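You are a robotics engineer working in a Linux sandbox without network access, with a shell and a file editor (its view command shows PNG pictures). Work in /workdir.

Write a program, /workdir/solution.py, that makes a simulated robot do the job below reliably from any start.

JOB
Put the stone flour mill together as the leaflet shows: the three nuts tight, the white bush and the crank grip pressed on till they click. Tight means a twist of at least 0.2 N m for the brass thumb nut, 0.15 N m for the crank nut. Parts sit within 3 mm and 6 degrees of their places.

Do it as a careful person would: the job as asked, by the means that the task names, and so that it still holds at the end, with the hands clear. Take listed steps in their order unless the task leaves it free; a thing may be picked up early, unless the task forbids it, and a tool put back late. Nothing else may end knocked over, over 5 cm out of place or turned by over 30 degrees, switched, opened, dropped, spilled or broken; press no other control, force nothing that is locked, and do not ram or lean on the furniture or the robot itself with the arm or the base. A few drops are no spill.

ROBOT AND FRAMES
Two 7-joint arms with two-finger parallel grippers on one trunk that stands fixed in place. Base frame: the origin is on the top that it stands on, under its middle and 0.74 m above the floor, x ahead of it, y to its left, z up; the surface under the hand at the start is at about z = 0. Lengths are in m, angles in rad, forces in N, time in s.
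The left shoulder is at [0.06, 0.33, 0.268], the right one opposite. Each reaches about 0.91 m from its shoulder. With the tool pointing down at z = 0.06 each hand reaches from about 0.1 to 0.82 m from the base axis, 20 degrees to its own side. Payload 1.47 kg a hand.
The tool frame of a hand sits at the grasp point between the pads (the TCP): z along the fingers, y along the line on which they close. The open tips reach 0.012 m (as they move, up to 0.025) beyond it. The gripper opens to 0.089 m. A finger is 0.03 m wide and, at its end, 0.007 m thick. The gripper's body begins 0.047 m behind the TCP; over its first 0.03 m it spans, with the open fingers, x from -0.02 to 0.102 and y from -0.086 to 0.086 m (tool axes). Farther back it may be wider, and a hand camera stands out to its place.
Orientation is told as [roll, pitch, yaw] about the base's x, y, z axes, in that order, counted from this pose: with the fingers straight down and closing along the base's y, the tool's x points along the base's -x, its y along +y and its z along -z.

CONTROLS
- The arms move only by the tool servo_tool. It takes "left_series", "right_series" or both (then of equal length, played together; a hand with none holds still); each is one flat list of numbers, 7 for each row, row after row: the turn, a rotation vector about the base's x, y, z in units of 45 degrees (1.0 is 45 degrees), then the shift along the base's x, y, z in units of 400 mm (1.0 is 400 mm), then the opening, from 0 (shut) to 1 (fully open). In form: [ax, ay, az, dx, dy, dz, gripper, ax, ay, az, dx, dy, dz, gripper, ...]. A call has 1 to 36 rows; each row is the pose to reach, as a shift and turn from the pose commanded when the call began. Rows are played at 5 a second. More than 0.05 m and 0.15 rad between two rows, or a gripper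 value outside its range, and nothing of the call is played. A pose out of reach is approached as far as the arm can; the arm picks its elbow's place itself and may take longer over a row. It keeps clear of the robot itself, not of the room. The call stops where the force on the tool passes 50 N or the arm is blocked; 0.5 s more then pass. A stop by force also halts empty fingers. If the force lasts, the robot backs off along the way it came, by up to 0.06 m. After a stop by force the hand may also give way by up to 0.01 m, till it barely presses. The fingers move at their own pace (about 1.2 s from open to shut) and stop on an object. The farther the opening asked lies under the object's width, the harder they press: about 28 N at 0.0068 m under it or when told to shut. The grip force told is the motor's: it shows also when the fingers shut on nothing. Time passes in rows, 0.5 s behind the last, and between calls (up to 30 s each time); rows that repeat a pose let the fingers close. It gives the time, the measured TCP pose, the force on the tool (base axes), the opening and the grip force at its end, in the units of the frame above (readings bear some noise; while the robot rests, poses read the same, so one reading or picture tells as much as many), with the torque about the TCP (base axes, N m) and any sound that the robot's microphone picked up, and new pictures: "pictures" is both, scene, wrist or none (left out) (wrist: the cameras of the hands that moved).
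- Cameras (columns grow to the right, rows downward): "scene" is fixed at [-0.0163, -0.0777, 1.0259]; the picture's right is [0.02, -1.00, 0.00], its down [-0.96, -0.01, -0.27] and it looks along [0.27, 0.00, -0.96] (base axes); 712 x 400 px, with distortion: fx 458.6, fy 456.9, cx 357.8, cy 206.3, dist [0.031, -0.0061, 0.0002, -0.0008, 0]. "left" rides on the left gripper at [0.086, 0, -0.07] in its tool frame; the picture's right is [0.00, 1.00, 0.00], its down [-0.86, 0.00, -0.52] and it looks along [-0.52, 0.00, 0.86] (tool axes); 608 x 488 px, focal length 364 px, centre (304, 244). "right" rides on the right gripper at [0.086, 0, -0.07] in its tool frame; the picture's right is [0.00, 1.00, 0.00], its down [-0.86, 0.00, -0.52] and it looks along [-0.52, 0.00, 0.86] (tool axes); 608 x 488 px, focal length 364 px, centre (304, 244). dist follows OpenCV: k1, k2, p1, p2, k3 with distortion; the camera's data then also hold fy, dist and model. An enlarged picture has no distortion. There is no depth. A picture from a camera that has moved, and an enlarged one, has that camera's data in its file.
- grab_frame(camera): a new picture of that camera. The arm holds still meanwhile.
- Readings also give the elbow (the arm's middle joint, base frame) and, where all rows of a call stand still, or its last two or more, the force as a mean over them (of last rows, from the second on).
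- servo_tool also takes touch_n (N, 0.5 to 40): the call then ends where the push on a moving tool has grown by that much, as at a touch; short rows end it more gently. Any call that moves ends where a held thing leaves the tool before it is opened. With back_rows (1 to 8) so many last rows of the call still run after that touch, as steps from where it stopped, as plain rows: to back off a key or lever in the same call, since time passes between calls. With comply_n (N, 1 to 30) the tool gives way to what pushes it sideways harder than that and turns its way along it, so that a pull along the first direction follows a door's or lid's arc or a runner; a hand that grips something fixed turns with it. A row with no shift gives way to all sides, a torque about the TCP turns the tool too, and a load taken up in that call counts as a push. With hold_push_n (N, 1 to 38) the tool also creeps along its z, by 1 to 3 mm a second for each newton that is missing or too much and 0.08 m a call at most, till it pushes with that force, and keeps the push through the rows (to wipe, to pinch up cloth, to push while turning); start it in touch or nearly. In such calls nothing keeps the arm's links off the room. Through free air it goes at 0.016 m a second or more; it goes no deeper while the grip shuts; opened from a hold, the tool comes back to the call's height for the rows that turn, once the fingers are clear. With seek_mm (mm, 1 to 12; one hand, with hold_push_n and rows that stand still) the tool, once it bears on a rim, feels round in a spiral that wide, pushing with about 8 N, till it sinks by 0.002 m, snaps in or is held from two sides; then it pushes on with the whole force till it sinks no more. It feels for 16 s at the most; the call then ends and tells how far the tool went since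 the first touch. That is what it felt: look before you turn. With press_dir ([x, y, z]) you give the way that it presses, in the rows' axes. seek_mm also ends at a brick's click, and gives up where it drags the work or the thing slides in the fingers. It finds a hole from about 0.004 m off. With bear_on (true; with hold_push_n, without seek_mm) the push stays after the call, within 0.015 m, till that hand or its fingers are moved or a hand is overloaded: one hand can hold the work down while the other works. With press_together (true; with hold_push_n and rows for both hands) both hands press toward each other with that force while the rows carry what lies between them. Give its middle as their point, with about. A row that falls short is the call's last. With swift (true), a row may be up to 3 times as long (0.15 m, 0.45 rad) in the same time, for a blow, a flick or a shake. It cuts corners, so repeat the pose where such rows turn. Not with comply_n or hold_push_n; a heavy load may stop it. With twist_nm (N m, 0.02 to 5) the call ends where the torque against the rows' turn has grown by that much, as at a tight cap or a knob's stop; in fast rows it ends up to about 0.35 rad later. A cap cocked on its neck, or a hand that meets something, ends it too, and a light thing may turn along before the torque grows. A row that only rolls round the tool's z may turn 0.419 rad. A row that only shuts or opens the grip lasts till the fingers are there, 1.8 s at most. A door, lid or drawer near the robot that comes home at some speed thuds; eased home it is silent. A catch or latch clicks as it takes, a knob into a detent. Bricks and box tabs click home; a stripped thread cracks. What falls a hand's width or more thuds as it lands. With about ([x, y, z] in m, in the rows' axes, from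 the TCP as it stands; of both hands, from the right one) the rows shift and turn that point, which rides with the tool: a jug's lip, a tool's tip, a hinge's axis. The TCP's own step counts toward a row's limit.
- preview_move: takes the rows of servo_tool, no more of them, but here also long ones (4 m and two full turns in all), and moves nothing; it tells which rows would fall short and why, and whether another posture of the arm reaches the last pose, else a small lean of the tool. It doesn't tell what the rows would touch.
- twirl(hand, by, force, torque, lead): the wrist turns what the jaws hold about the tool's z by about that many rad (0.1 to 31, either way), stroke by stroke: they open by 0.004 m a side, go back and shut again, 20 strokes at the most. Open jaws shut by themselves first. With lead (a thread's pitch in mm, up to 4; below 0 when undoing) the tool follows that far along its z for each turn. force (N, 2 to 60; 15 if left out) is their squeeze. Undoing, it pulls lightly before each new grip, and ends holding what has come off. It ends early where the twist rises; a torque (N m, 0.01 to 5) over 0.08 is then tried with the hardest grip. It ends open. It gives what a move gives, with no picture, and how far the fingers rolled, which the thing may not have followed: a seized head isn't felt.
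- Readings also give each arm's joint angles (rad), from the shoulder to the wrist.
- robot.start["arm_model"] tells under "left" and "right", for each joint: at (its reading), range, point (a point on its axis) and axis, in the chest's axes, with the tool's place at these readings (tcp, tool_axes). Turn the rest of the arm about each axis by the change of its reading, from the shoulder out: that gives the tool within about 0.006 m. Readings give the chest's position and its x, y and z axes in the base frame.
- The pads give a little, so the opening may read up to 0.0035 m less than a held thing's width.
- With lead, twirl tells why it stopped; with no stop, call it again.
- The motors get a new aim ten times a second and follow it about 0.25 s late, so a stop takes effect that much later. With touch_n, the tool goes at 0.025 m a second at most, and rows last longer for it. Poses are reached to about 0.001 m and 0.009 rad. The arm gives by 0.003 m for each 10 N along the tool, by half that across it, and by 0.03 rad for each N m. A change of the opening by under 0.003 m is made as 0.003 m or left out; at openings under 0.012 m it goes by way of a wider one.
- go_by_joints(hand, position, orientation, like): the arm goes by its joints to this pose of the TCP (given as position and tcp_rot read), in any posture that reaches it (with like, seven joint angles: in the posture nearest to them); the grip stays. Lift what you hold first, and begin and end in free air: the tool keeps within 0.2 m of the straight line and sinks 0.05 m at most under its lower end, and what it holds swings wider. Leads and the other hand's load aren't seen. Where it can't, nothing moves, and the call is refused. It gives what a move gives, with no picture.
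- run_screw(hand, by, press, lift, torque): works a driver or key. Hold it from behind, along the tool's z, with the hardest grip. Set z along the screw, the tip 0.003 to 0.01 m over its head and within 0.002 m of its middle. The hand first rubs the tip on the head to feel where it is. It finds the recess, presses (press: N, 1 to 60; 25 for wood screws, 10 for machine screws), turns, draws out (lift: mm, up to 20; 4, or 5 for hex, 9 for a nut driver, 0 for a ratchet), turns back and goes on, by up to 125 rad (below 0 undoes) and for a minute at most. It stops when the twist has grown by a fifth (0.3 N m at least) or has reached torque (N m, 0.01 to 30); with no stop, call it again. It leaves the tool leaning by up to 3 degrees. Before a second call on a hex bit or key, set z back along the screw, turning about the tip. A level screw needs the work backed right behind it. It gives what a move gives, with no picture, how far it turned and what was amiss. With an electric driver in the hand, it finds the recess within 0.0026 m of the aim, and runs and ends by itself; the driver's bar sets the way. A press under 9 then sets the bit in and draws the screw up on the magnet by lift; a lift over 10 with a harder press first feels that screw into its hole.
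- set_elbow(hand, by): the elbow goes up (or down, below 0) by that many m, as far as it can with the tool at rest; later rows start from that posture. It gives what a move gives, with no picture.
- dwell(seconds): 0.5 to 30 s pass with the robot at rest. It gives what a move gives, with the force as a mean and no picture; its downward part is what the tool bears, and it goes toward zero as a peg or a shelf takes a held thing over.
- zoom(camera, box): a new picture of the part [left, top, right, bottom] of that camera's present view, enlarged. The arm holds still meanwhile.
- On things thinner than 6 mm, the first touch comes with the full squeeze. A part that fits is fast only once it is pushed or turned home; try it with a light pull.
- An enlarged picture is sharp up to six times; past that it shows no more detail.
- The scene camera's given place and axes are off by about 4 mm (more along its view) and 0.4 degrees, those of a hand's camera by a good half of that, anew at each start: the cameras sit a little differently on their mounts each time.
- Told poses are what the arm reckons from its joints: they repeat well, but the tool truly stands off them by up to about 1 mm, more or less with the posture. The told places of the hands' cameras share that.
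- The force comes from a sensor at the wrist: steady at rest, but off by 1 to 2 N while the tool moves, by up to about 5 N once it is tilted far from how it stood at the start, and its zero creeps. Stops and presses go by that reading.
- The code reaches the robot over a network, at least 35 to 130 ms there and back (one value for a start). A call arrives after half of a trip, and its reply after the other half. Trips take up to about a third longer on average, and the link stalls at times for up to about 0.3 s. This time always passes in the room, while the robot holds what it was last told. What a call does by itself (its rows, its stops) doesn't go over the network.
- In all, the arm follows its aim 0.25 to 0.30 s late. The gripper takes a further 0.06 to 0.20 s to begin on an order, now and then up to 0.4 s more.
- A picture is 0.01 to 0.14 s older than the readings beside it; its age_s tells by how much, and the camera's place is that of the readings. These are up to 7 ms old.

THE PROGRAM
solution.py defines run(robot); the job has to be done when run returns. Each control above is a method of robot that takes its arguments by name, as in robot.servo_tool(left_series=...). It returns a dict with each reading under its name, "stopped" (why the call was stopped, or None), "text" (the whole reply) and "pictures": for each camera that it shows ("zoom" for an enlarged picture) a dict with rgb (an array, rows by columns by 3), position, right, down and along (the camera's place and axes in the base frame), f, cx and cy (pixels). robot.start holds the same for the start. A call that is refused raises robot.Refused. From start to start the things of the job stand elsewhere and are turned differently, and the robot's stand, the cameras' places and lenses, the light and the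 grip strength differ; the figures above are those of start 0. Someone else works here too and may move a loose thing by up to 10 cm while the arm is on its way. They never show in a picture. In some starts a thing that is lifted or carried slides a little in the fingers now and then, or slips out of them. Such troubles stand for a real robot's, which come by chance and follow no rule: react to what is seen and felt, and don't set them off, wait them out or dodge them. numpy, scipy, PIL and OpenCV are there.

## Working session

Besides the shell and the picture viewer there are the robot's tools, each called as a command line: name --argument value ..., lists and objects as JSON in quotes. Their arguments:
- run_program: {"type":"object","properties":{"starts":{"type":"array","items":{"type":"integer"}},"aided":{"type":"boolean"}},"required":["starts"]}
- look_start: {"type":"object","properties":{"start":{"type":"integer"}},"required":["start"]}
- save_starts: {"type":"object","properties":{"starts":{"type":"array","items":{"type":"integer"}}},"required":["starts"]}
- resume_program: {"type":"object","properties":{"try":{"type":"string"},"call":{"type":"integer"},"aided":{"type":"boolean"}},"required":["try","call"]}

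Start 0 reads:
t: 0.0
left_position: [0.3669, 0.1377, 0.3198]
left_tcp_rot: [0.0, 0.0, 0.0]
left_wrist_force: [0.0, 0.0, 0.0]
left_moment: [0.0, 0.0, 0.0]
left_gripper_width: 0.0888
left_gripper_force: 0.1
left_joint angles: [0.799, -0.407, -0.195, 2.168, -0.079, 1.375, -2.506]
left_elbow: [0.019, 0.386, 0.557]
right_position: [0.4362, -0.1546, 0.2922]
right_tcp_rot: [0.0, 0.0, 0.0]
right_wrist_force: [0.0, 0.0, 0.0]
right_moment: [0.0, 0.0, 0.0]
right_gripper_width: 0.0888
right_gripper_force: 0.0
right_joint angles: [1.431, -0.351, -0.862, 2.073, -0.274, 1.312, -2.47]
right_elbow: [0.0899, -0.4041, 0.5551]
chest position: [-0.0002, -0.0, 0.268]
chest axes: [[1.0, 0.0, 0.0], [0.0, 1.0, 0.0], [0.0, 0.0, 1.0]]
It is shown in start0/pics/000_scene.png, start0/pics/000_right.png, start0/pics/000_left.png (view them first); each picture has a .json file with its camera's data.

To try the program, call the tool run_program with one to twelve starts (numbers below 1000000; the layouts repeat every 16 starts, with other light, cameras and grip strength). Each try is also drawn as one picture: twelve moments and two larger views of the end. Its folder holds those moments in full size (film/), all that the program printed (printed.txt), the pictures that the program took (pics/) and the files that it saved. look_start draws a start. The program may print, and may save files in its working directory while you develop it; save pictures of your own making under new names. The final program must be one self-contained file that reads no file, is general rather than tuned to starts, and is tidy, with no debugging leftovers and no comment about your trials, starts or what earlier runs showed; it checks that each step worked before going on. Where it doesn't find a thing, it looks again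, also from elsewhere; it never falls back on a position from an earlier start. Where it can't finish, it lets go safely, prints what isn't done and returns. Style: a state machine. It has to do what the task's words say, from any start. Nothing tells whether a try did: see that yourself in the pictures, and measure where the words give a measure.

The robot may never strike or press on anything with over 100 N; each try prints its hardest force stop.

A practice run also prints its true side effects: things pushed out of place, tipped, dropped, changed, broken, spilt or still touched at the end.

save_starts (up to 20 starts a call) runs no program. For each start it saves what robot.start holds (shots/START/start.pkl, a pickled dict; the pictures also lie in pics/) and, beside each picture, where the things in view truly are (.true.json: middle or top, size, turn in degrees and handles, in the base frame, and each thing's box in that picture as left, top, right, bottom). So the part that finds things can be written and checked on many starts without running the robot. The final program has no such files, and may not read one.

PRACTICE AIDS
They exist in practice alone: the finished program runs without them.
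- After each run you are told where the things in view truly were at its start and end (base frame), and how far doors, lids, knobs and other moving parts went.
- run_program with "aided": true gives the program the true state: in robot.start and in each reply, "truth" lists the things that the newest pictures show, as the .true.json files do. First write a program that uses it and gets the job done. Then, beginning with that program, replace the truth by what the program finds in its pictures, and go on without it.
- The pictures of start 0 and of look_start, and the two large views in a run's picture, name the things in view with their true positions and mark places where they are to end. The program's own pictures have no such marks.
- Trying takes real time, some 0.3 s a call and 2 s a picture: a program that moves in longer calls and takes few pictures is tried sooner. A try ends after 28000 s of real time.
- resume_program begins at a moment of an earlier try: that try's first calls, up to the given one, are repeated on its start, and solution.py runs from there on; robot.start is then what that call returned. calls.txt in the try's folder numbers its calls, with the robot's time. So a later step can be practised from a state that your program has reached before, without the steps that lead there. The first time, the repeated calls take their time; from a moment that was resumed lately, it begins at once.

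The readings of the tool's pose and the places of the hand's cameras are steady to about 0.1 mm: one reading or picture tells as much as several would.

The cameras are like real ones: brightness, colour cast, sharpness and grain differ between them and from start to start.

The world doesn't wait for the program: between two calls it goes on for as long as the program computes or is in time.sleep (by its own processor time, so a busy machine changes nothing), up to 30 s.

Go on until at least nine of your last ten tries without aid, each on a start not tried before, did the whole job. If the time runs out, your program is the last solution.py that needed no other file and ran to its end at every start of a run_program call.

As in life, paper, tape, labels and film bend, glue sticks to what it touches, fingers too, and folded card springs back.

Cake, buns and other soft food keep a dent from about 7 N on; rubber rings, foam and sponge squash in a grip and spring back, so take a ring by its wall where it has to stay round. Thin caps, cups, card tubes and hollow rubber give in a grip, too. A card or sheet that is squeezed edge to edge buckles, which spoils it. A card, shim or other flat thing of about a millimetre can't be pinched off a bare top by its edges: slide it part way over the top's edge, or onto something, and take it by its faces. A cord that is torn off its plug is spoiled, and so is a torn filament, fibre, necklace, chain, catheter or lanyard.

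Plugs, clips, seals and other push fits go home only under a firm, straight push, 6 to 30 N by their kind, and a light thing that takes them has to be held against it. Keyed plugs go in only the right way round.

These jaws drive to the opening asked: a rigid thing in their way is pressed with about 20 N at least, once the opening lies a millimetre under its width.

```bash
cd /workdir; ls -laR . | head -60; nproc; free -g; python3 -c "import sys, numpy, scipy, cv2, PIL; print(sys.version, numpy.__version__, scipy.__version__, cv2.__version__)"
```

```text
.:
total 16
drwxr-xr-x  4 agent agent 4096 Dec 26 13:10 .
drwxr-xr-x 22 root  root  4096 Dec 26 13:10 ..
drwxr-xr-x  2 agent agent 4096 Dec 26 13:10 pics
drwxr-xr-x  3 agent agent 4096 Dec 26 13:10 start0

./pics:
total 8
drwxr-xr-x 2 agent agent 4096 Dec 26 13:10 .
drwxr-xr-x 4 agent agent 4096 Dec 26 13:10 ..

./start0:
total 12
drwxr-xr-x 3 agent agent 4096 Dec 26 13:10 .
drwxr-xr-x 4 agent agent 4096 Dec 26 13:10 ..
drwxr-xr-x 2 agent agent 4096 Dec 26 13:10 pics

./start0/pics:
total 1244
drwxr-xr-x 2 agent agent   4096 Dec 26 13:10 .
drwxr-xr-x 3 agent agent   4096 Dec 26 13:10 ..
-rw-r--r-- 1 agent agent    191 Jan  1  1970 000_left.json
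-rw-r--r-- 1 agent agent 444040 Jan  1  1970 000_left.png
-rw-r--r-- 1 agent agent    196 Jan  1  1970 000_right.json
-rw-r--r-- 1 agent agent 356751 Jan  1  1970 000_right.png
-rw-r--r-- 1 agent agent    278 Jan  1  1970 000_scene.json
-rw-r--r-- 1 agent agent 443649 Jan  1  1970 000_scene.png
2
               total        used        free      shared  buff/cache   available
Mem:               3           0           3           0           0           3
Swap:              0           0           0
3.13.15 (main, Aug  5 2026, 12:25:43) [GCC 15.3.0] 2.3.5 1.16.1 4.12.0
```

View /workdir/start0/pics/000_scene.png

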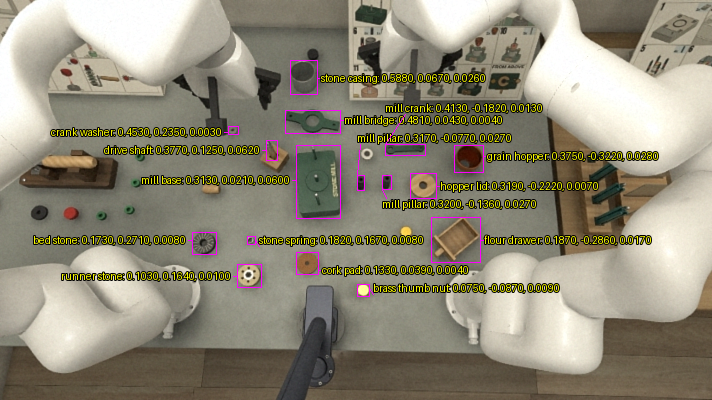

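View /workdir/start0/pics/000_right.png

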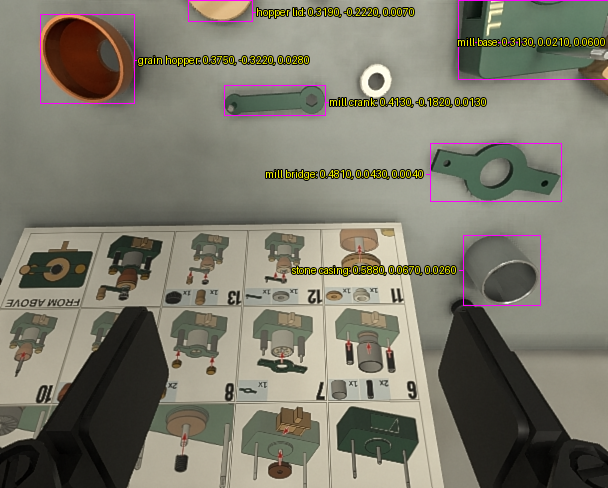

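View /workdir/start0/pics/000_left.png

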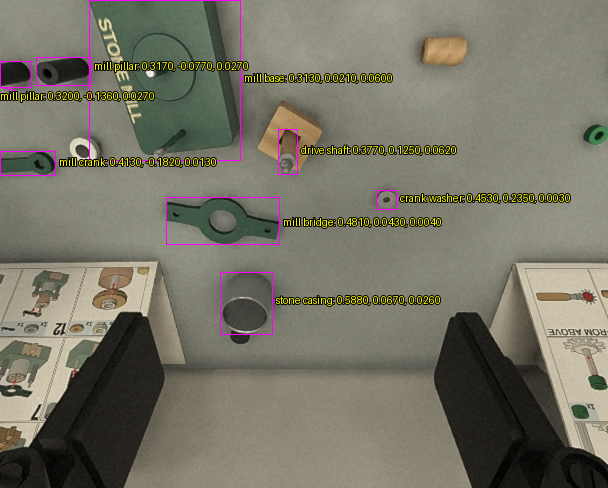

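save_starts --starts '[0,1,2,3,4,5,6,7,8,9,10,11,12,13,14,15]'

```text
shots/0: start.pkl, pics/000_scene.true.json, pics/000_right.true.json, pics/000_left.true.json
shots/1: start.pkl, pics/000_scene.true.json, pics/000_right.true.json, pics/000_left.true.json
shots/2: start.pkl, pics/000_scene.true.json, pics/000_right.true.json, pics/000_left.true.json
shots/3: start.pkl, pics/000_scene.true.json, pics/000_right.true.json, pics/000_left.true.json
shots/4: start.pkl, pics/000_scene.true.json, pics/000_right.true.json, pics/000_left.true.json
shots/5: start.pkl, pics/000_scene.true.json, pics/000_right.true.json, pics/000_left.true.json
shots/6: start.pkl, pics/000_scene.true.json, pics/000_right.true.json, pics/000_left.true.json
shots/7: start.pkl, pics/000_scene.true.json, pics/000_right.true.json, pics/000_left.true.json
shots/8: start.pkl, pics/000_scene.true.json, pics/000_right.true.json, pics/000_left.true.json
shots/9: start.pkl, pics/000_scene.true.json, pics/000_right.true.json, pics/000_left.true.json
shots/10: start.pkl, pics/000_scene.true.json, pics/000_right.true.json, pics/000_left.true.json
shots/11: start.pkl, pics/000_scene.true.json, pics/000_right.true.json, pics/000_left.true.json
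shots/12: start.pkl, pics/000_scene.true.json, pics/000_right.true.json, pics/000_left.true.json
shots/13: start.pkl, pics/000_scene.true.json, pics/000_right.true.json, pics/000_left.true.json
shots/14: start.pkl, pics/000_scene.true.json, pics/000_right.true.json, pics/000_left.true.json
shots/15: start.pkl, pics/000_scene.true.json, pics/000_right.true.json, pics/000_left.true.json
```

```bash
cd /workdir; cat start0/pics/*.json
```

```text
{"position": [0.2804, 0.1387, 0.3896], "right": [-0.0005, 1.0, 0.0008], "down": [0.8557, 0.0, 0.5176], "along": [0.5176, 0.001, -0.8557], "f": 363.5, "cx": 304.0, "cy": 244.0, "age_s": 0.027}{"position": [0.3507, -0.1541, 0.3618], "right": [-0.0012, 1.0, 0.0006], "down": [0.8564, 0.0007, 0.5162], "along": [0.5162, 0.0011, -0.8564], "f": 363.5, "cx": 304.0, "cy": 244.0, "age_s": 0.021}{"position": [-0.0163, -0.0777, 1.0259], "right": [0.0151, -0.9999, 0.0], "down": [-0.9632, -0.0146, -0.2683], "along": [0.2683, 0.0041, -0.9633], "f": 458.6, "cx": 357.8, "cy": 206.3, "fy": 456.9, "dist": [0.031, -0.0061, 0.0002, -0.0008, 0], "model": "radial", "age_s": 0.042}
```

```bash
cd /workdir; ls -R shots/0; cat shots/0/pics/000_scene.true.json; echo; python3 -c "
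import pickle
d=pickle.load(open('shots/0/start.pkl','rb'))
for k,v in d.items():
    if k=='pictures':
        for c,p in v.items(): print(c,{a:(b if a!='rgb' else b.shape) for a,b in p.items()})
    else: print(k,v)
"
```

```text
shots/0:
pics
start.pkl

shots/0/pics:
000_left.json
000_left.png
000_left.true.json
000_right.json
000_right.png
000_right.true.json
000_scene.json
000_scene.png
000_scene.true.json
{"time_s": 0.0, "things": [{"name": "mill base", "centre": [0.313, 0.021, 0.06], "size": [0.144, 0.09, 0.119], "yaw": 7.0, "tilt": 0, "foot_top_z": [0.0, 0.119], "box": [296, 145, 340, 218]}, {"name": "flour drawer", "centre": [0.187, -0.286, 0.017], "size": [0.068, 0.106, 0.033], "yaw": -141.0, "tilt": 0, "foot_top_z": [0.0, 0.033], "box": [431, 217, 480, 262]}, {"name": "cork pad", "centre": [0.133, 0.039, 0.004], "size": [0.047, 0.047, 0.008], "yaw": 16.0, "tilt": 0, "foot_top_z": [0.0, 0.008], "box": [296, 252, 318, 274]}, {"name": "bed stone", "centre": [0.173, 0.271, 0.008], "size": [0.047, 0.047, 0.016], "yaw": -176.0, "tilt": 0, "foot_top_z": [0.0, 0.016], "box": [192, 232, 216, 254]}, {"name": "stone spring", "centre": [0.182, 0.167, 0.008], "size": [0.013, 0.013, 0.016], "yaw": 134.0, "tilt": 0, "foot_top_z": [0.0, 0.017], "box": [247, 236, 255, 244]}, {"name": "runner stone", "centre": [0.103, 0.164, 0.01], "size": [0.047, 0.047, 0.02], "yaw": -118.0, "tilt": 0, "foot_top_z": [0.0, 0.02], "box": [237, 264, 261, 287]}, {"name": "stone casing", "centre": [0.588, 0.067, 0.026], "size": [0.059, 0.059, 0.053], "yaw": -161.0, "tilt": 0, "foot_top_z": [0.0, 0.053], "box": [290, 60, 317, 94]}, {"name": "mill pillar", "centre": [0.32, -0.136, 0.027], "size": [0.017, 0.017, 0.053], "yaw": 153.0, "tilt": 0, "foot_top_z": [0.0, 0.053], "box": [382, 175, 391, 189]},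 {"name": "mill pillar", "centre": [0.317, -0.077, 0.027], "size": [0.017, 0.017, 0.053], "yaw": 51.0, "tilt": 0, "foot_top_z": [0.0, 0.053], "box": [357, 175, 364, 190]}, {"name": "mill bridge", "centre": [0.481, 0.043, 0.004], "size": [0.13, 0.059, 0.008], "yaw": 79.0, "tilt": 0, "foot_top_z": [0.0, 0.008], "box": [285, 110, 340, 133]}, {"name": "grain hopper", "centre": [0.375, -0.322, 0.028], "size": [0.059, 0.059, 0.056], "yaw": -171.0, "tilt": 0, "foot_top_z": [0.0, 0.056], "box": [454, 145, 483, 172]}, {"name": "hopper lid", "centre": [0.319, -0.222, 0.007], "size": [0.059, 0.059, 0.014], "yaw": 124.0, "tilt": 0, "foot_top_z": [0.0, 0.014], "box": [410, 173, 436, 198]}, {"name": "drive shaft", "centre": [0.377, 0.125, 0.062], "size": [0.014, 0.014, 0.114], "yaw": -120.0, "tilt": 0, "foot_top_z": [0.005, 0.12], "box": [266, 140, 277, 160]}, {"name": "mill crank", "centre": [0.413, -0.182, 0.013], "size": [0.092, 0.025, 0.026], "yaw": -87.0, "tilt": 0, "foot_top_z": [0.0, 0.026], "box": [385, 144, 425, 155]}, {"name": "crank washer", "centre": [0.453, 0.235, 0.003], "size": [0.021, 0.021, 0.005], "yaw": -80.0, "tilt": 0, "foot_top_z": [0.0, 0.005], "box": [228, 126, 238, 134]}, {"name": "brass thumb nut", "centre": [0.075, -0.087, 0.009], "size": [0.025, 0.025, 0.017], "yaw": 62.0, "tilt": 0, "foot_top_z": [0.0, 0.017], "box": [357, 284, 369, 296]}]}
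stopped None
text t: 0.0
left_position: [0.3669, 0.1377, 0.3198]
left_tcp_rot: [0.0, 0.0, 0.0]
left_wrist_force: [0.0, 0.0, 0.0]
left_moment: [0.0, 0.0, 0.0]
left_gripper_width: 0.0888
left_gripper_force: 0.1
left_joint angles: [0.799, -0.407, -0.195, 2.168, -0.079, 1.375, -2.506]
left_elbow: [0.019, 0.386, 0.557]
right_position: [0.4362, -0.1546, 0.2922]
right_tcp_rot: [0.0, 0.0, 0.0]
right_wrist_force: [0.0, 0.0, 0.0]
right_moment: [0.0, 0.0, 0.0]
right_gripper_width: 0.0888
right_gripper_force: 0.0
right_joint angles: [1.431, -0.351, -0.862, 2.073, -0.274, 1.312, -2.47]
right_elbow: [0.0899, -0.4041, 0.5551]
chest position: [-0.0002, -0.0, 0.268]
chest axes: [[1.0, 0.0, 0.0], [0.0, 1.0, 0.0], [0.0, 0.0, 1.0]]
t 0.0
left_position [0.3669, 0.1377, 0.3198]
left_tcp_rot [0.0, 0.0, 0.0]
left_wrist_force [0.0, 0.0, 0.0]
left_moment [0.0, 0.0, 0.0]
left_gripper_width 0.0888
left_gripper_force 0.1
left_joint angles [0.799, -0.407, -0.195, 2.168, -0.079, 1.375, -2.506]
left_elbow [0.019, 0.386, 0.557]
right_position [0.4362, -0.1546, 0.2922]
right_tcp_rot [0.0, 0.0, 0.0]
right_wrist_force [0.0, 0.0, 0.0]
right_moment [0.0, 0.0, 0.0]
right_gripper_width 0.0888
right_gripper_force 0.0
right_joint angles [1.431, -0.351, -0.862, 2.073, -0.274, 1.312, -2.47]
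right_elbow [0.0899, -0.4041, 0.5551]
chest position [-0.0002, -0.0, 0.268]
chest axes [[1.0, 0.0, 0.0], [0.0, 1.0, 0.0], [0.0, 0.0, 1.0]]
scene {'position': array([-0.0163, -0.0777,  1.0259]), 'right': array([ 0.0151, -0.9999,  0.    ]), 'down': array([-0.9632, -0.0146, -0.2683]), 'along': array([ 0.2683,  0.0041, -0.9633]), 'f': 458.6, 'cx': 357.8, 'cy': 206.3, 'fy': 456.9, 'dist': array([ 0.031 , -0.0061,  0.0002, -0.0008,  0.    ]), 'model': 'radial', 'age_s': 0.042, 'rgb': (400, 712, 3)}
right {'position': array([ 0.3507, -0.1541,  0.3618]), 'right': array([-1.2e-03,  1.0e+00,  6.0e-04]), 'down': array([8.564e-01, 7.000e-04, 5.162e-01]), 'along': array([ 0.5162,  0.0011, -0.8564]), 'f': 363.5, 'cx': 304.0, 'cy': 244.0, 'age_s': 0.021, 'rgb': (488, 608, 3)}
left {'position': array([0.2804, 0.1387, 0.3896]), 'right': array([-5.e-04,  1.e+00,  8.e-04]), 'down': array([0.8557, 0.    , 0.5176]), 'along': array([ 0.5176,  0.001 , -0.8557]), 'f': 363.5, 'cx': 304.0, 'cy': 244.0, 'age_s': 0.027, 'rgb': (488, 608, 3)}
arm_model {'left': {'at': [0.79971, -0.40719, -0.19495, 2.167, -0.07837, 1.37514, -2.50612], 'range': [[-3.05433, 3.05433], [-2.02458, 2.05949], [-3.05433, 3.05433], [-0.05236, 3.15905], [-3.05433, 3.05433], [-1.65806, 3.10669], [-3.05433, 3.05433]], 'point': [[0.06, 0.33, 0.0], [0.06, 0.33, 0.0], [-0.0208, 0.4132, 0.2691], [0.0194, 0.3864, 0.2895], [0.3054, 0.1829, 0.2988], [0.3054, 0.1829, 0.2988], [0.3666, 0.1377, 0.2018]], 'axis': [[0.0, 0.0, -1.0], [0.7172, 0.6969, 0.0], [0.2759, -0.284, -0.9183], [0.5797, 0.8112, -0.0767], [-0.7894, 0.5825, 0.1941], [0.5938, 0.8046, 0.0002], [-0.0003, 0.0001, 1.0]], 'slides': [False, False, False, False, False, False, False], 'tcp': [0.3667, 0.1377, 0.052], 'tool_axes': [[-1.0, 0.0002, -0.0003], [0.0002, 1.0, -0.0001], [0.0003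, -0.0001, -1.0]]}, 'right': {'at': [1.43152, -0.35133, -0.86184, 2.07432, -0.27349, 1.31196, -2.46929], 'range': [[-3.05433, 3.05433], [-2.02458, 2.05949], [-3.05433, 3.05433], [-0.05236, 3.15905], [-3.05433, 3.05433], [-1.65806, 3.10669], [-3.05433, 3.05433]], 'point': [[0.06, -0.33, 0.0], [0.06, -0.33, 0.0], [0.046, -0.4299, 0.2751], [0.0899, -0.4036, 0.2869], [0.3768, -0.2018, 0.2711], [0.3768, -0.2018, 0.2711], [0.4362, -0.1544, 0.174]], 'axis': [[0.0, 0.0, 1.0], [-0.9903, 0.1388, 0.0], [-0.0478, -0.3409, 0.9389], [-0.5458, 0.7962, 0.2613], [0.7558, 0.6024, -0.2567], [-0.6232, 0.7821, 0.0003], [-0.0008, -0.0002, -1.0]], 'slides': [False, False, False, False, False, False, False], 'tcp': [0.4361, -0.1545, 0.0242], 'tool_axes': [[-1.0, -0.0005, 0.0008], [-0.0005, 1.0, -0.0002], [-0.0008, -0.0002, -1.0]]}}
```

```bash
cd /workdir; python3 -c "
import json,glob
for s in range(16):
    T={}
    for c in ['scene','left','right']:
        d=json.load(open(f'shots/{s}/pics/000_{c}.true.json'))
        for t in d['things']:
            T[(t['name'],tuple(t['centre']))]=t
        if s==0: print(c,len(d['things']), d.keys())
    print('--- start',s)
    for t in T.values(): print('  ',t['name'],t['centre'],t['size'],t['yaw'],t['tilt'],t['foot_top_z'], [k for k in t if k not in ('name','centre','size','yaw','tilt','foot_top_z','box')])
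" | head -120
```

```text
scene 16 dict_keys(['time_s', 'things'])
left 16 dict_keys(['time_s', 'things'])
right 16 dict_keys(['time_s', 'things'])
--- start 0
   mill base [0.313, 0.021, 0.06] [0.144, 0.09, 0.119] 7.0 0 [0.0, 0.119] []
   flour drawer [0.187, -0.286, 0.017] [0.068, 0.106, 0.033] -141.0 0 [0.0, 0.033] []
   cork pad [0.133, 0.039, 0.004] [0.047, 0.047, 0.008] 16.0 0 [0.0, 0.008] []
   bed stone [0.173, 0.271, 0.008] [0.047, 0.047, 0.016] -176.0 0 [0.0, 0.016] []
   stone spring [0.182, 0.167, 0.008] [0.013, 0.013, 0.016] 134.0 0 [0.0, 0.017] []
   runner stone [0.103, 0.164, 0.01] [0.047, 0.047, 0.02] -118.0 0 [0.0, 0.02] []
   stone casing [0.588, 0.067, 0.026] [0.059, 0.059, 0.053] -161.0 0 [0.0, 0.053] []
   mill pillar [0.32, -0.136, 0.027] [0.017, 0.017, 0.053] 153.0 0 [0.0, 0.053] []
   mill pillar [0.317, -0.077, 0.027] [0.017, 0.017, 0.053] 51.0 0 [0.0, 0.053] []
   mill bridge [0.481, 0.043, 0.004] [0.13, 0.059, 0.008] 79.0 0 [0.0, 0.008] []
   grain hopper [0.375, -0.322, 0.028] [0.059, 0.059, 0.056] -171.0 0 [0.0, 0.056] []
   hopper lid [0.319, -0.222, 0.007] [0.059, 0.059, 0.014] 124.0 0 [0.0, 0.014] []
   drive shaft [0.377, 0.125, 0.062] [0.014, 0.014, 0.114] -120.0 0 [0.005, 0.12] []
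   mill crank [0.413, -0.182, 0.013] [0.092, 0.025, 0.026] -87.0 0 [0.0, 0.026] []
   crank washer [0.453, 0.235, 0.003] [0.021, 0.021, 0.005] -80.0 0 [0.0, 0.005] []
   brass thumb nut [0.075, -0.087, 0.009] [0.025, 0.025, 0.017] 62.0 0 [0.0, 0.017] []
--- start 1
   mill base [0.359, 0.025, 0.06] [0.144, 0.09, 0.119] -86.0 0 [0.0, 0.119] []
   cork pad [0.183, 0.135, 0.004] [0.047, 0.047, 0.008] 169.0 0 [0.0, 0.008] []
   stone spring [0.426, 0.338, 0.008] [0.013, 0.013, 0.016] -161.0 0 [0.0, 0.017] []
   runner stone [0.579, 0.121, 0.01] [0.047, 0.047, 0.02] 179.0 0 [0.0, 0.02] []
   stone casing [0.308, 0.233, 0.026] [0.059, 0.059, 0.053] -158.0 0 [0.0, 0.053] []
   mill pillar [0.279, -0.079, 0.027] [0.017, 0.017, 0.053] 80.0 0 [0.0, 0.053] []
   mill pillar [0.494, -0.041, 0.027] [0.017, 0.017, 0.053] -86.0 0 [0.0, 0.053] []
   mill bridge [0.264, 0.35, 0.004] [0.13, 0.059, 0.008] -2.0 0 [0.0, 0.008] []
   grain hopper [0.479, 0.156, 0.028] [0.059, 0.059, 0.056] 150.0 0 [0.0, 0.056] []
   hopper lid [0.425, -0.242, 0.007] [0.059, 0.059, 0.014] -95.0 0 [0.0, 0.014] []
   drive shaft [0.453, 0.065, 0.062] [0.014, 0.014, 0.114] -77.0 0 [0.005, 0.12] []
   mill crank [0.303, -0.166, 0.013] [0.092, 0.025, 0.026] 43.0 0 [0.0, 0.026] []
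   crank washer [0.442, 0.423, 0.003] [0.021, 0.021, 0.005] -1.0 0 [0.0, 0.005] []
   brass thumb nut [0.262, 0.044, 0.009] [0.025, 0.025, 0.017] 31.0 0 [0.0, 0.017] []
   brass thumb nut [0.059, -0.137, 0.009] [0.025, 0.025, 0.017] 71.0 0 [0.0, 0.017] []
   shaft bush [0.237, -0.042, 0.008] [0.026, 0.026, 0.016] 0.0 0 [0.0, 0.016] []
--- start 2
   mill base [0.324, 0.064, 0.06] [0.144, 0.09, 0.119] -20.0 0 [0.0, 0.119] []
   flour drawer [0.327, -0.062, 0.017] [0.068, 0.106, 0.033] -87.0 0 [0.0, 0.033] []
   cork pad [0.333, 0.209, 0.004] [0.047, 0.047, 0.008] -18.0 0 [0.0, 0.008] []
   bed stone [0.446, 0.229, 0.008] [0.047, 0.047, 0.016] -96.0 0 [0.0, 0.016] []
   runner stone [0.45, -0.051, 0.01] [0.047, 0.047, 0.02] -81.0 0 [0.0, 0.02] []
   stone casing [0.198, 0.26, 0.026] [0.059, 0.059, 0.053] 26.0 0 [0.0, 0.053] []
   mill pillar [0.134, -0.251, 0.027] [0.017, 0.017, 0.053] -5.0 0 [0.0, 0.053] []
   mill pillar [0.144, -0.204, 0.027] [0.017, 0.017, 0.053] -9.0 0 [0.0, 0.053] []
   mill bridge [0.48, 0.355, 0.004] [0.13, 0.059, 0.008] -73.0 0 [0.0, 0.008] []
   grain hopper [0.12, 0.001, 0.028] [0.059, 0.059, 0.056] 83.0 0 [0.0, 0.056] []
   hopper lid [0.374, -0.192, 0.007] [0.059, 0.059, 0.014] -28.0 0 [0.0, 0.014] []
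   drive shaft [0.471, 0.11, 0.062] [0.014, 0.014, 0.114] -66.0 0 [0.005, 0.12] []
   mill crank [0.411, -0.287, 0.013] [0.092, 0.025, 0.026] 156.0 0 [0.0, 0.026] []
   crank washer [0.203, 0.432, 0.003] [0.021, 0.021, 0.005] 87.0 0 [0.0, 0.005] []
   brass thumb nut [0.508, -0.298, 0.009] [0.025, 0.025, 0.017] 2.0 0 [0.0, 0.017] []
   brass thumb nut [0.161, -0.141, 0.009] [0.025, 0.025, 0.017] 153.0 0 [0.0, 0.017] []
--- start 3
   mill base [0.353, -0.084, 0.06] [0.144, 0.09, 0.119] 114.0 0 [0.0, 0.119] []
   flour drawer [0.298, -0.255, 0.017] [0.068, 0.106, 0.033] 88.0 0 [0.0, 0.033] []
   bed stone [0.163, 0.0, 0.008] [0.047, 0.047, 0.016] 26.0 0 [0.0, 0.016] []
   stone spring [0.426, 0.22, 0.008] [0.013, 0.013, 0.016] 138.0 0 [0.0, 0.017] []
   runner stone [0.493, 0.282, 0.01] [0.047, 0.047, 0.02] -140.0 0 [0.0, 0.02] []
   stone casing [0.416, 0.081, 0.026] [0.059, 0.059, 0.053] -83.0 0 [0.0, 0.053] []
   mill pillar [0.428, -0.282, 0.027] [0.017, 0.017, 0.053] 139.0 0 [0.0, 0.053] []
   mill pillar [0.387, -0.283, 0.027] [0.017, 0.017, 0.053] 53.0 0 [0.0, 0.053] []
   mill bridge [0.547, 0.113, 0.004] [0.13, 0.059, 0.008] 44.0 0 [0.0, 0.008] []
   hopper lid [0.188, -0.405, 0.007] [0.059, 0.059, 0.014] 26.0 0 [0.0, 0.014] []
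   drive shaft [0.477, -0.045, 0.062] [0.014, 0.014, 0.114] -64.0 0 [0.005, 0.12] []
   mill crank [0.429, -0.221, 0.013] [0.092, 0.025, 0.026] 151.0 0 [0.0, 0.026] []
   brass thumb nut [0.214, -0.157, 0.009] [0.025, 0.025, 0.017] 72.0 0 [0.0, 0.017] []
   brass thumb nut [0.193, -0.084, 0.009] [0.025, 0.025, 0.017] -1.0 0 [0.0, 0.017] []
   shaft bush [0.272, -0.398, 0.008] [0.026, 0.026, 0.016] -82.0 0 [0.0, 0.016] []
   crank nut [0.263, 0.087, 0.009] [0.027, 0.027, 0.017] 36.0 0 [0.0, 0.017] []
--- start 4
   mill base [0.351, 0.034, 0.06] [0.144, 0.09, 0.119] -91.0 0 [0.0, 0.119] []
   flour drawer [0.21, -0.175, 0.017] [0.068, 0.106, 0.033] -88.0 0 [0.0, 0.033] []
   cork pad [0.244, -0.087, 0.004] [0.047, 0.047, 0.008] 160.0 0 [0.0, 0.008] []
   bed stone [0.204, 0.232, 0.008] [0.047, 0.047, 0.016] 166.0 0 [0.0, 0.016] []
   stone spring [0.367, 0.357, 0.008] [0.013, 0.013, 0.016] 139.0 0 [0.0, 0.017] []
   runner stone [0.301, 0.318, 0.01] [0.047, 0.047, 0.02] -53.0 0 [0.0, 0.02] []
   stone casing [0.303, 0.214, 0.026] [0.059, 0.059, 0.053] -118.0 0 [0.0, 0.053] []
   mill pillar [0.209, -0.34, 0.027] [0.017, 0.017, 0.053] 119.0 0 [0.0, 0.053] []
   mill pillar [0.3, -0.258, 0.027] [0.017, 0.017, 0.053] -79.0 0 [0.0, 0.053] []
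   mill bridge [0.413, 0.24, 0.004] [0.13, 0.059, 0.008] -67.0 0 [0.0, 0.008] []
   grain hopper [0.133, -0.025, 0.028] [0.059, 0.059, 0.056] 25.0 0 [0.0, 0.056] []
   hopper lid [0.385, -0.365, 0.007] [0.059, 0.059, 0.014] -179.0 0 [0.0, 0.014] []
   drive shaft [0.489, 0.08, 0.062] [0.014, 0.014, 0.114] -56.0 0 [0.005, 0.12] []
   mill crank [0.4, -0.173, 0.013] [0.092, 0.025, 0.026] 34.0 0 [0.0, 0.026] []
   crank washer [0.272, 0.06, 0.003] [0.021, 0.021, 0.005] 35.0 0 [0.0, 0.005] []
   brass thumb nut [0.166, -0.254, 0.009] [0.025, 0.025, 0.017] 156.0 0 [0.0, 0.017] []
--- start 5
   mill base [0.221, 0.074, 0.06] [0.144, 0.09, 0.119] -171.0 0 [0.0, 0.119] []
   flour drawer [0.287, -0.107, 0.017] [0.068, 0.106, 0.033] 2.0 0 [0.0, 0.033] []
   cork pad [0.424, -0.14, 0.004] [0.047, 0.047, 0.008] 174.0 0 [0.0, 0.008] []
   bed stone [0.354, 0.379, 0.008] [0.047, 0.047, 0.016] 152.0 0 [0.0, 0.016] []
   stone spring [0.071, 0.22, 0.008] [0.013, 0.013, 0.016] 124.0 0 [0.0, 0.017] []
   runner stone [0.195, 0.328, 0.01] [0.047, 0.047, 0.02] -25.0 0 [0.0, 0.02] []
   stone casing [0.52, 0.075, 0.026] [0.059, 0.059, 0.053] -96.0 0 [0.0, 0.053] []
   mill pillar [0.359, -0.095, 0.027] [0.017, 0.017, 0.053] 112.0 0 [0.0, 0.053] []
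   mill pillar [0.107, 0.006, 0.027] [0.017, 0.017, 0.053] -91.0 0 [0.0, 0.053] []
   mill bridge [0.425, 0.103, 0.004] [0.13, 0.059, 0.008] 100.0 0 [0.0, 0.008] []
   grain hopper [0.3, -0.335, 0.028] [0.059, 0.059, 0.056] 52.0 0 [0.0, 0.056] []
   hopper lid [0.124, -0.219, 0.007] [0.059, 0.059, 0.014] -172.0 0 [0.0, 0.014] []
   drive shaft [0.416, -0.008, 0.062] [0.014, 0.014, 0.114] -87.0 0 [0.005, 0.12] []
   mill crank [0.341, -0.217, 0.013] [0.092, 0.025, 0.026] -9.0 0 [0.0, 0.026] []
   crank washer [0.325, 0.278, 0.003] [0.021, 0.021, 0.005] 33.0 0 [0.0, 0.005] []
   brass thumb nut [0.192, -0.224, 0.009] [0.025, 0.025, 0.017] 18.0 0 [0.0, 0.017] []
--- start 6
   mill base [0.58, -0.131, 0.06] [0.144, 0.09, 0.119] 9.0 0 [0.0, 0.119] []
   flour drawer [0.273, -0.432, 0.017] [0.068, 0.106, 0.033] -20.0 0 [0.0, 0.033] []
   cork pad [0.386, 0.087, 0.004] [0.047, 0.047, 0.008] 108.0 0 [0.0, 0.008] []
   bed stone [0.297, 0.131, 0.008] [0.047, 0.047, 0.016] 11.0 0 [0.0, 0.016] []
   stone spring [0.538, 0.025, 0.008] [0.013, 0.013, 0.016] -172.0 0 [0.0, 0.017] []
   runner stone [0.161, -0.041, 0.01] [0.047, 0.047, 0.02] -32.0 0 [0.0, 0.02] []
   stone casing [0.299, -0.161, 0.026] [0.059, 0.059, 0.053] -31.0 0 [0.0, 0.053] []
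   mill pillar [0.234, -0.653, 0.027] [0.017, 0.017, 0.053] 158.0 0 [0.0, 0.053] []
   mill pillar [0.236, -0.567, 0.027] [0.017, 0.017, 0.053] 80.0 0 [0.0, 0.053] []
   mill bridge [0.203, -0.225, 0.004] [0.13, 0.059, 0.008] 82.0 0 [0.0, 0.008] []
   grain hopper [0.419, -0.565, 0.028] [0.059, 0.059, 0.056] -5.0 0 [0.0, 0.056] []
   hopper lid [0.073, -0.534, 0.007] [0.059, 0.059, 0.014] 65.0 0 [0.0, 0.014] []
   drive shaft [0.473, -0.232, 0.062] [0.014, 0.014, 0.114] -78.0 0 [0.005, 0.12] []
   mill crank [0.477, -0.429, 0.013] [0.092, 0.025, 0.026] -98.0 0 [0.0, 0.026] []Exception ignored on flushing sys.stdout:
BrokenPipeError: [Errno 32] Broken pipe
```

```bash
cd /workdir; mkdir -p work; python3 -c "
import cv2, numpy as np
for g in range(4):
    ims=[cv2.imread(f'shots/{s}/pics/000_scene.png') for s in range(g*4,g*4+4)]
    for i,im in enumerate(ims): cv2.putText(im,str(g*4+i),(5,25),0,0.9,(0,0,255),2)
    m=np.vstack([np.hstack(ims[:2]),np.hstack(ims[2:])])
    cv2.imwrite(f'work/scenes{g}.png',m)
"
```

```text
(no output)
```

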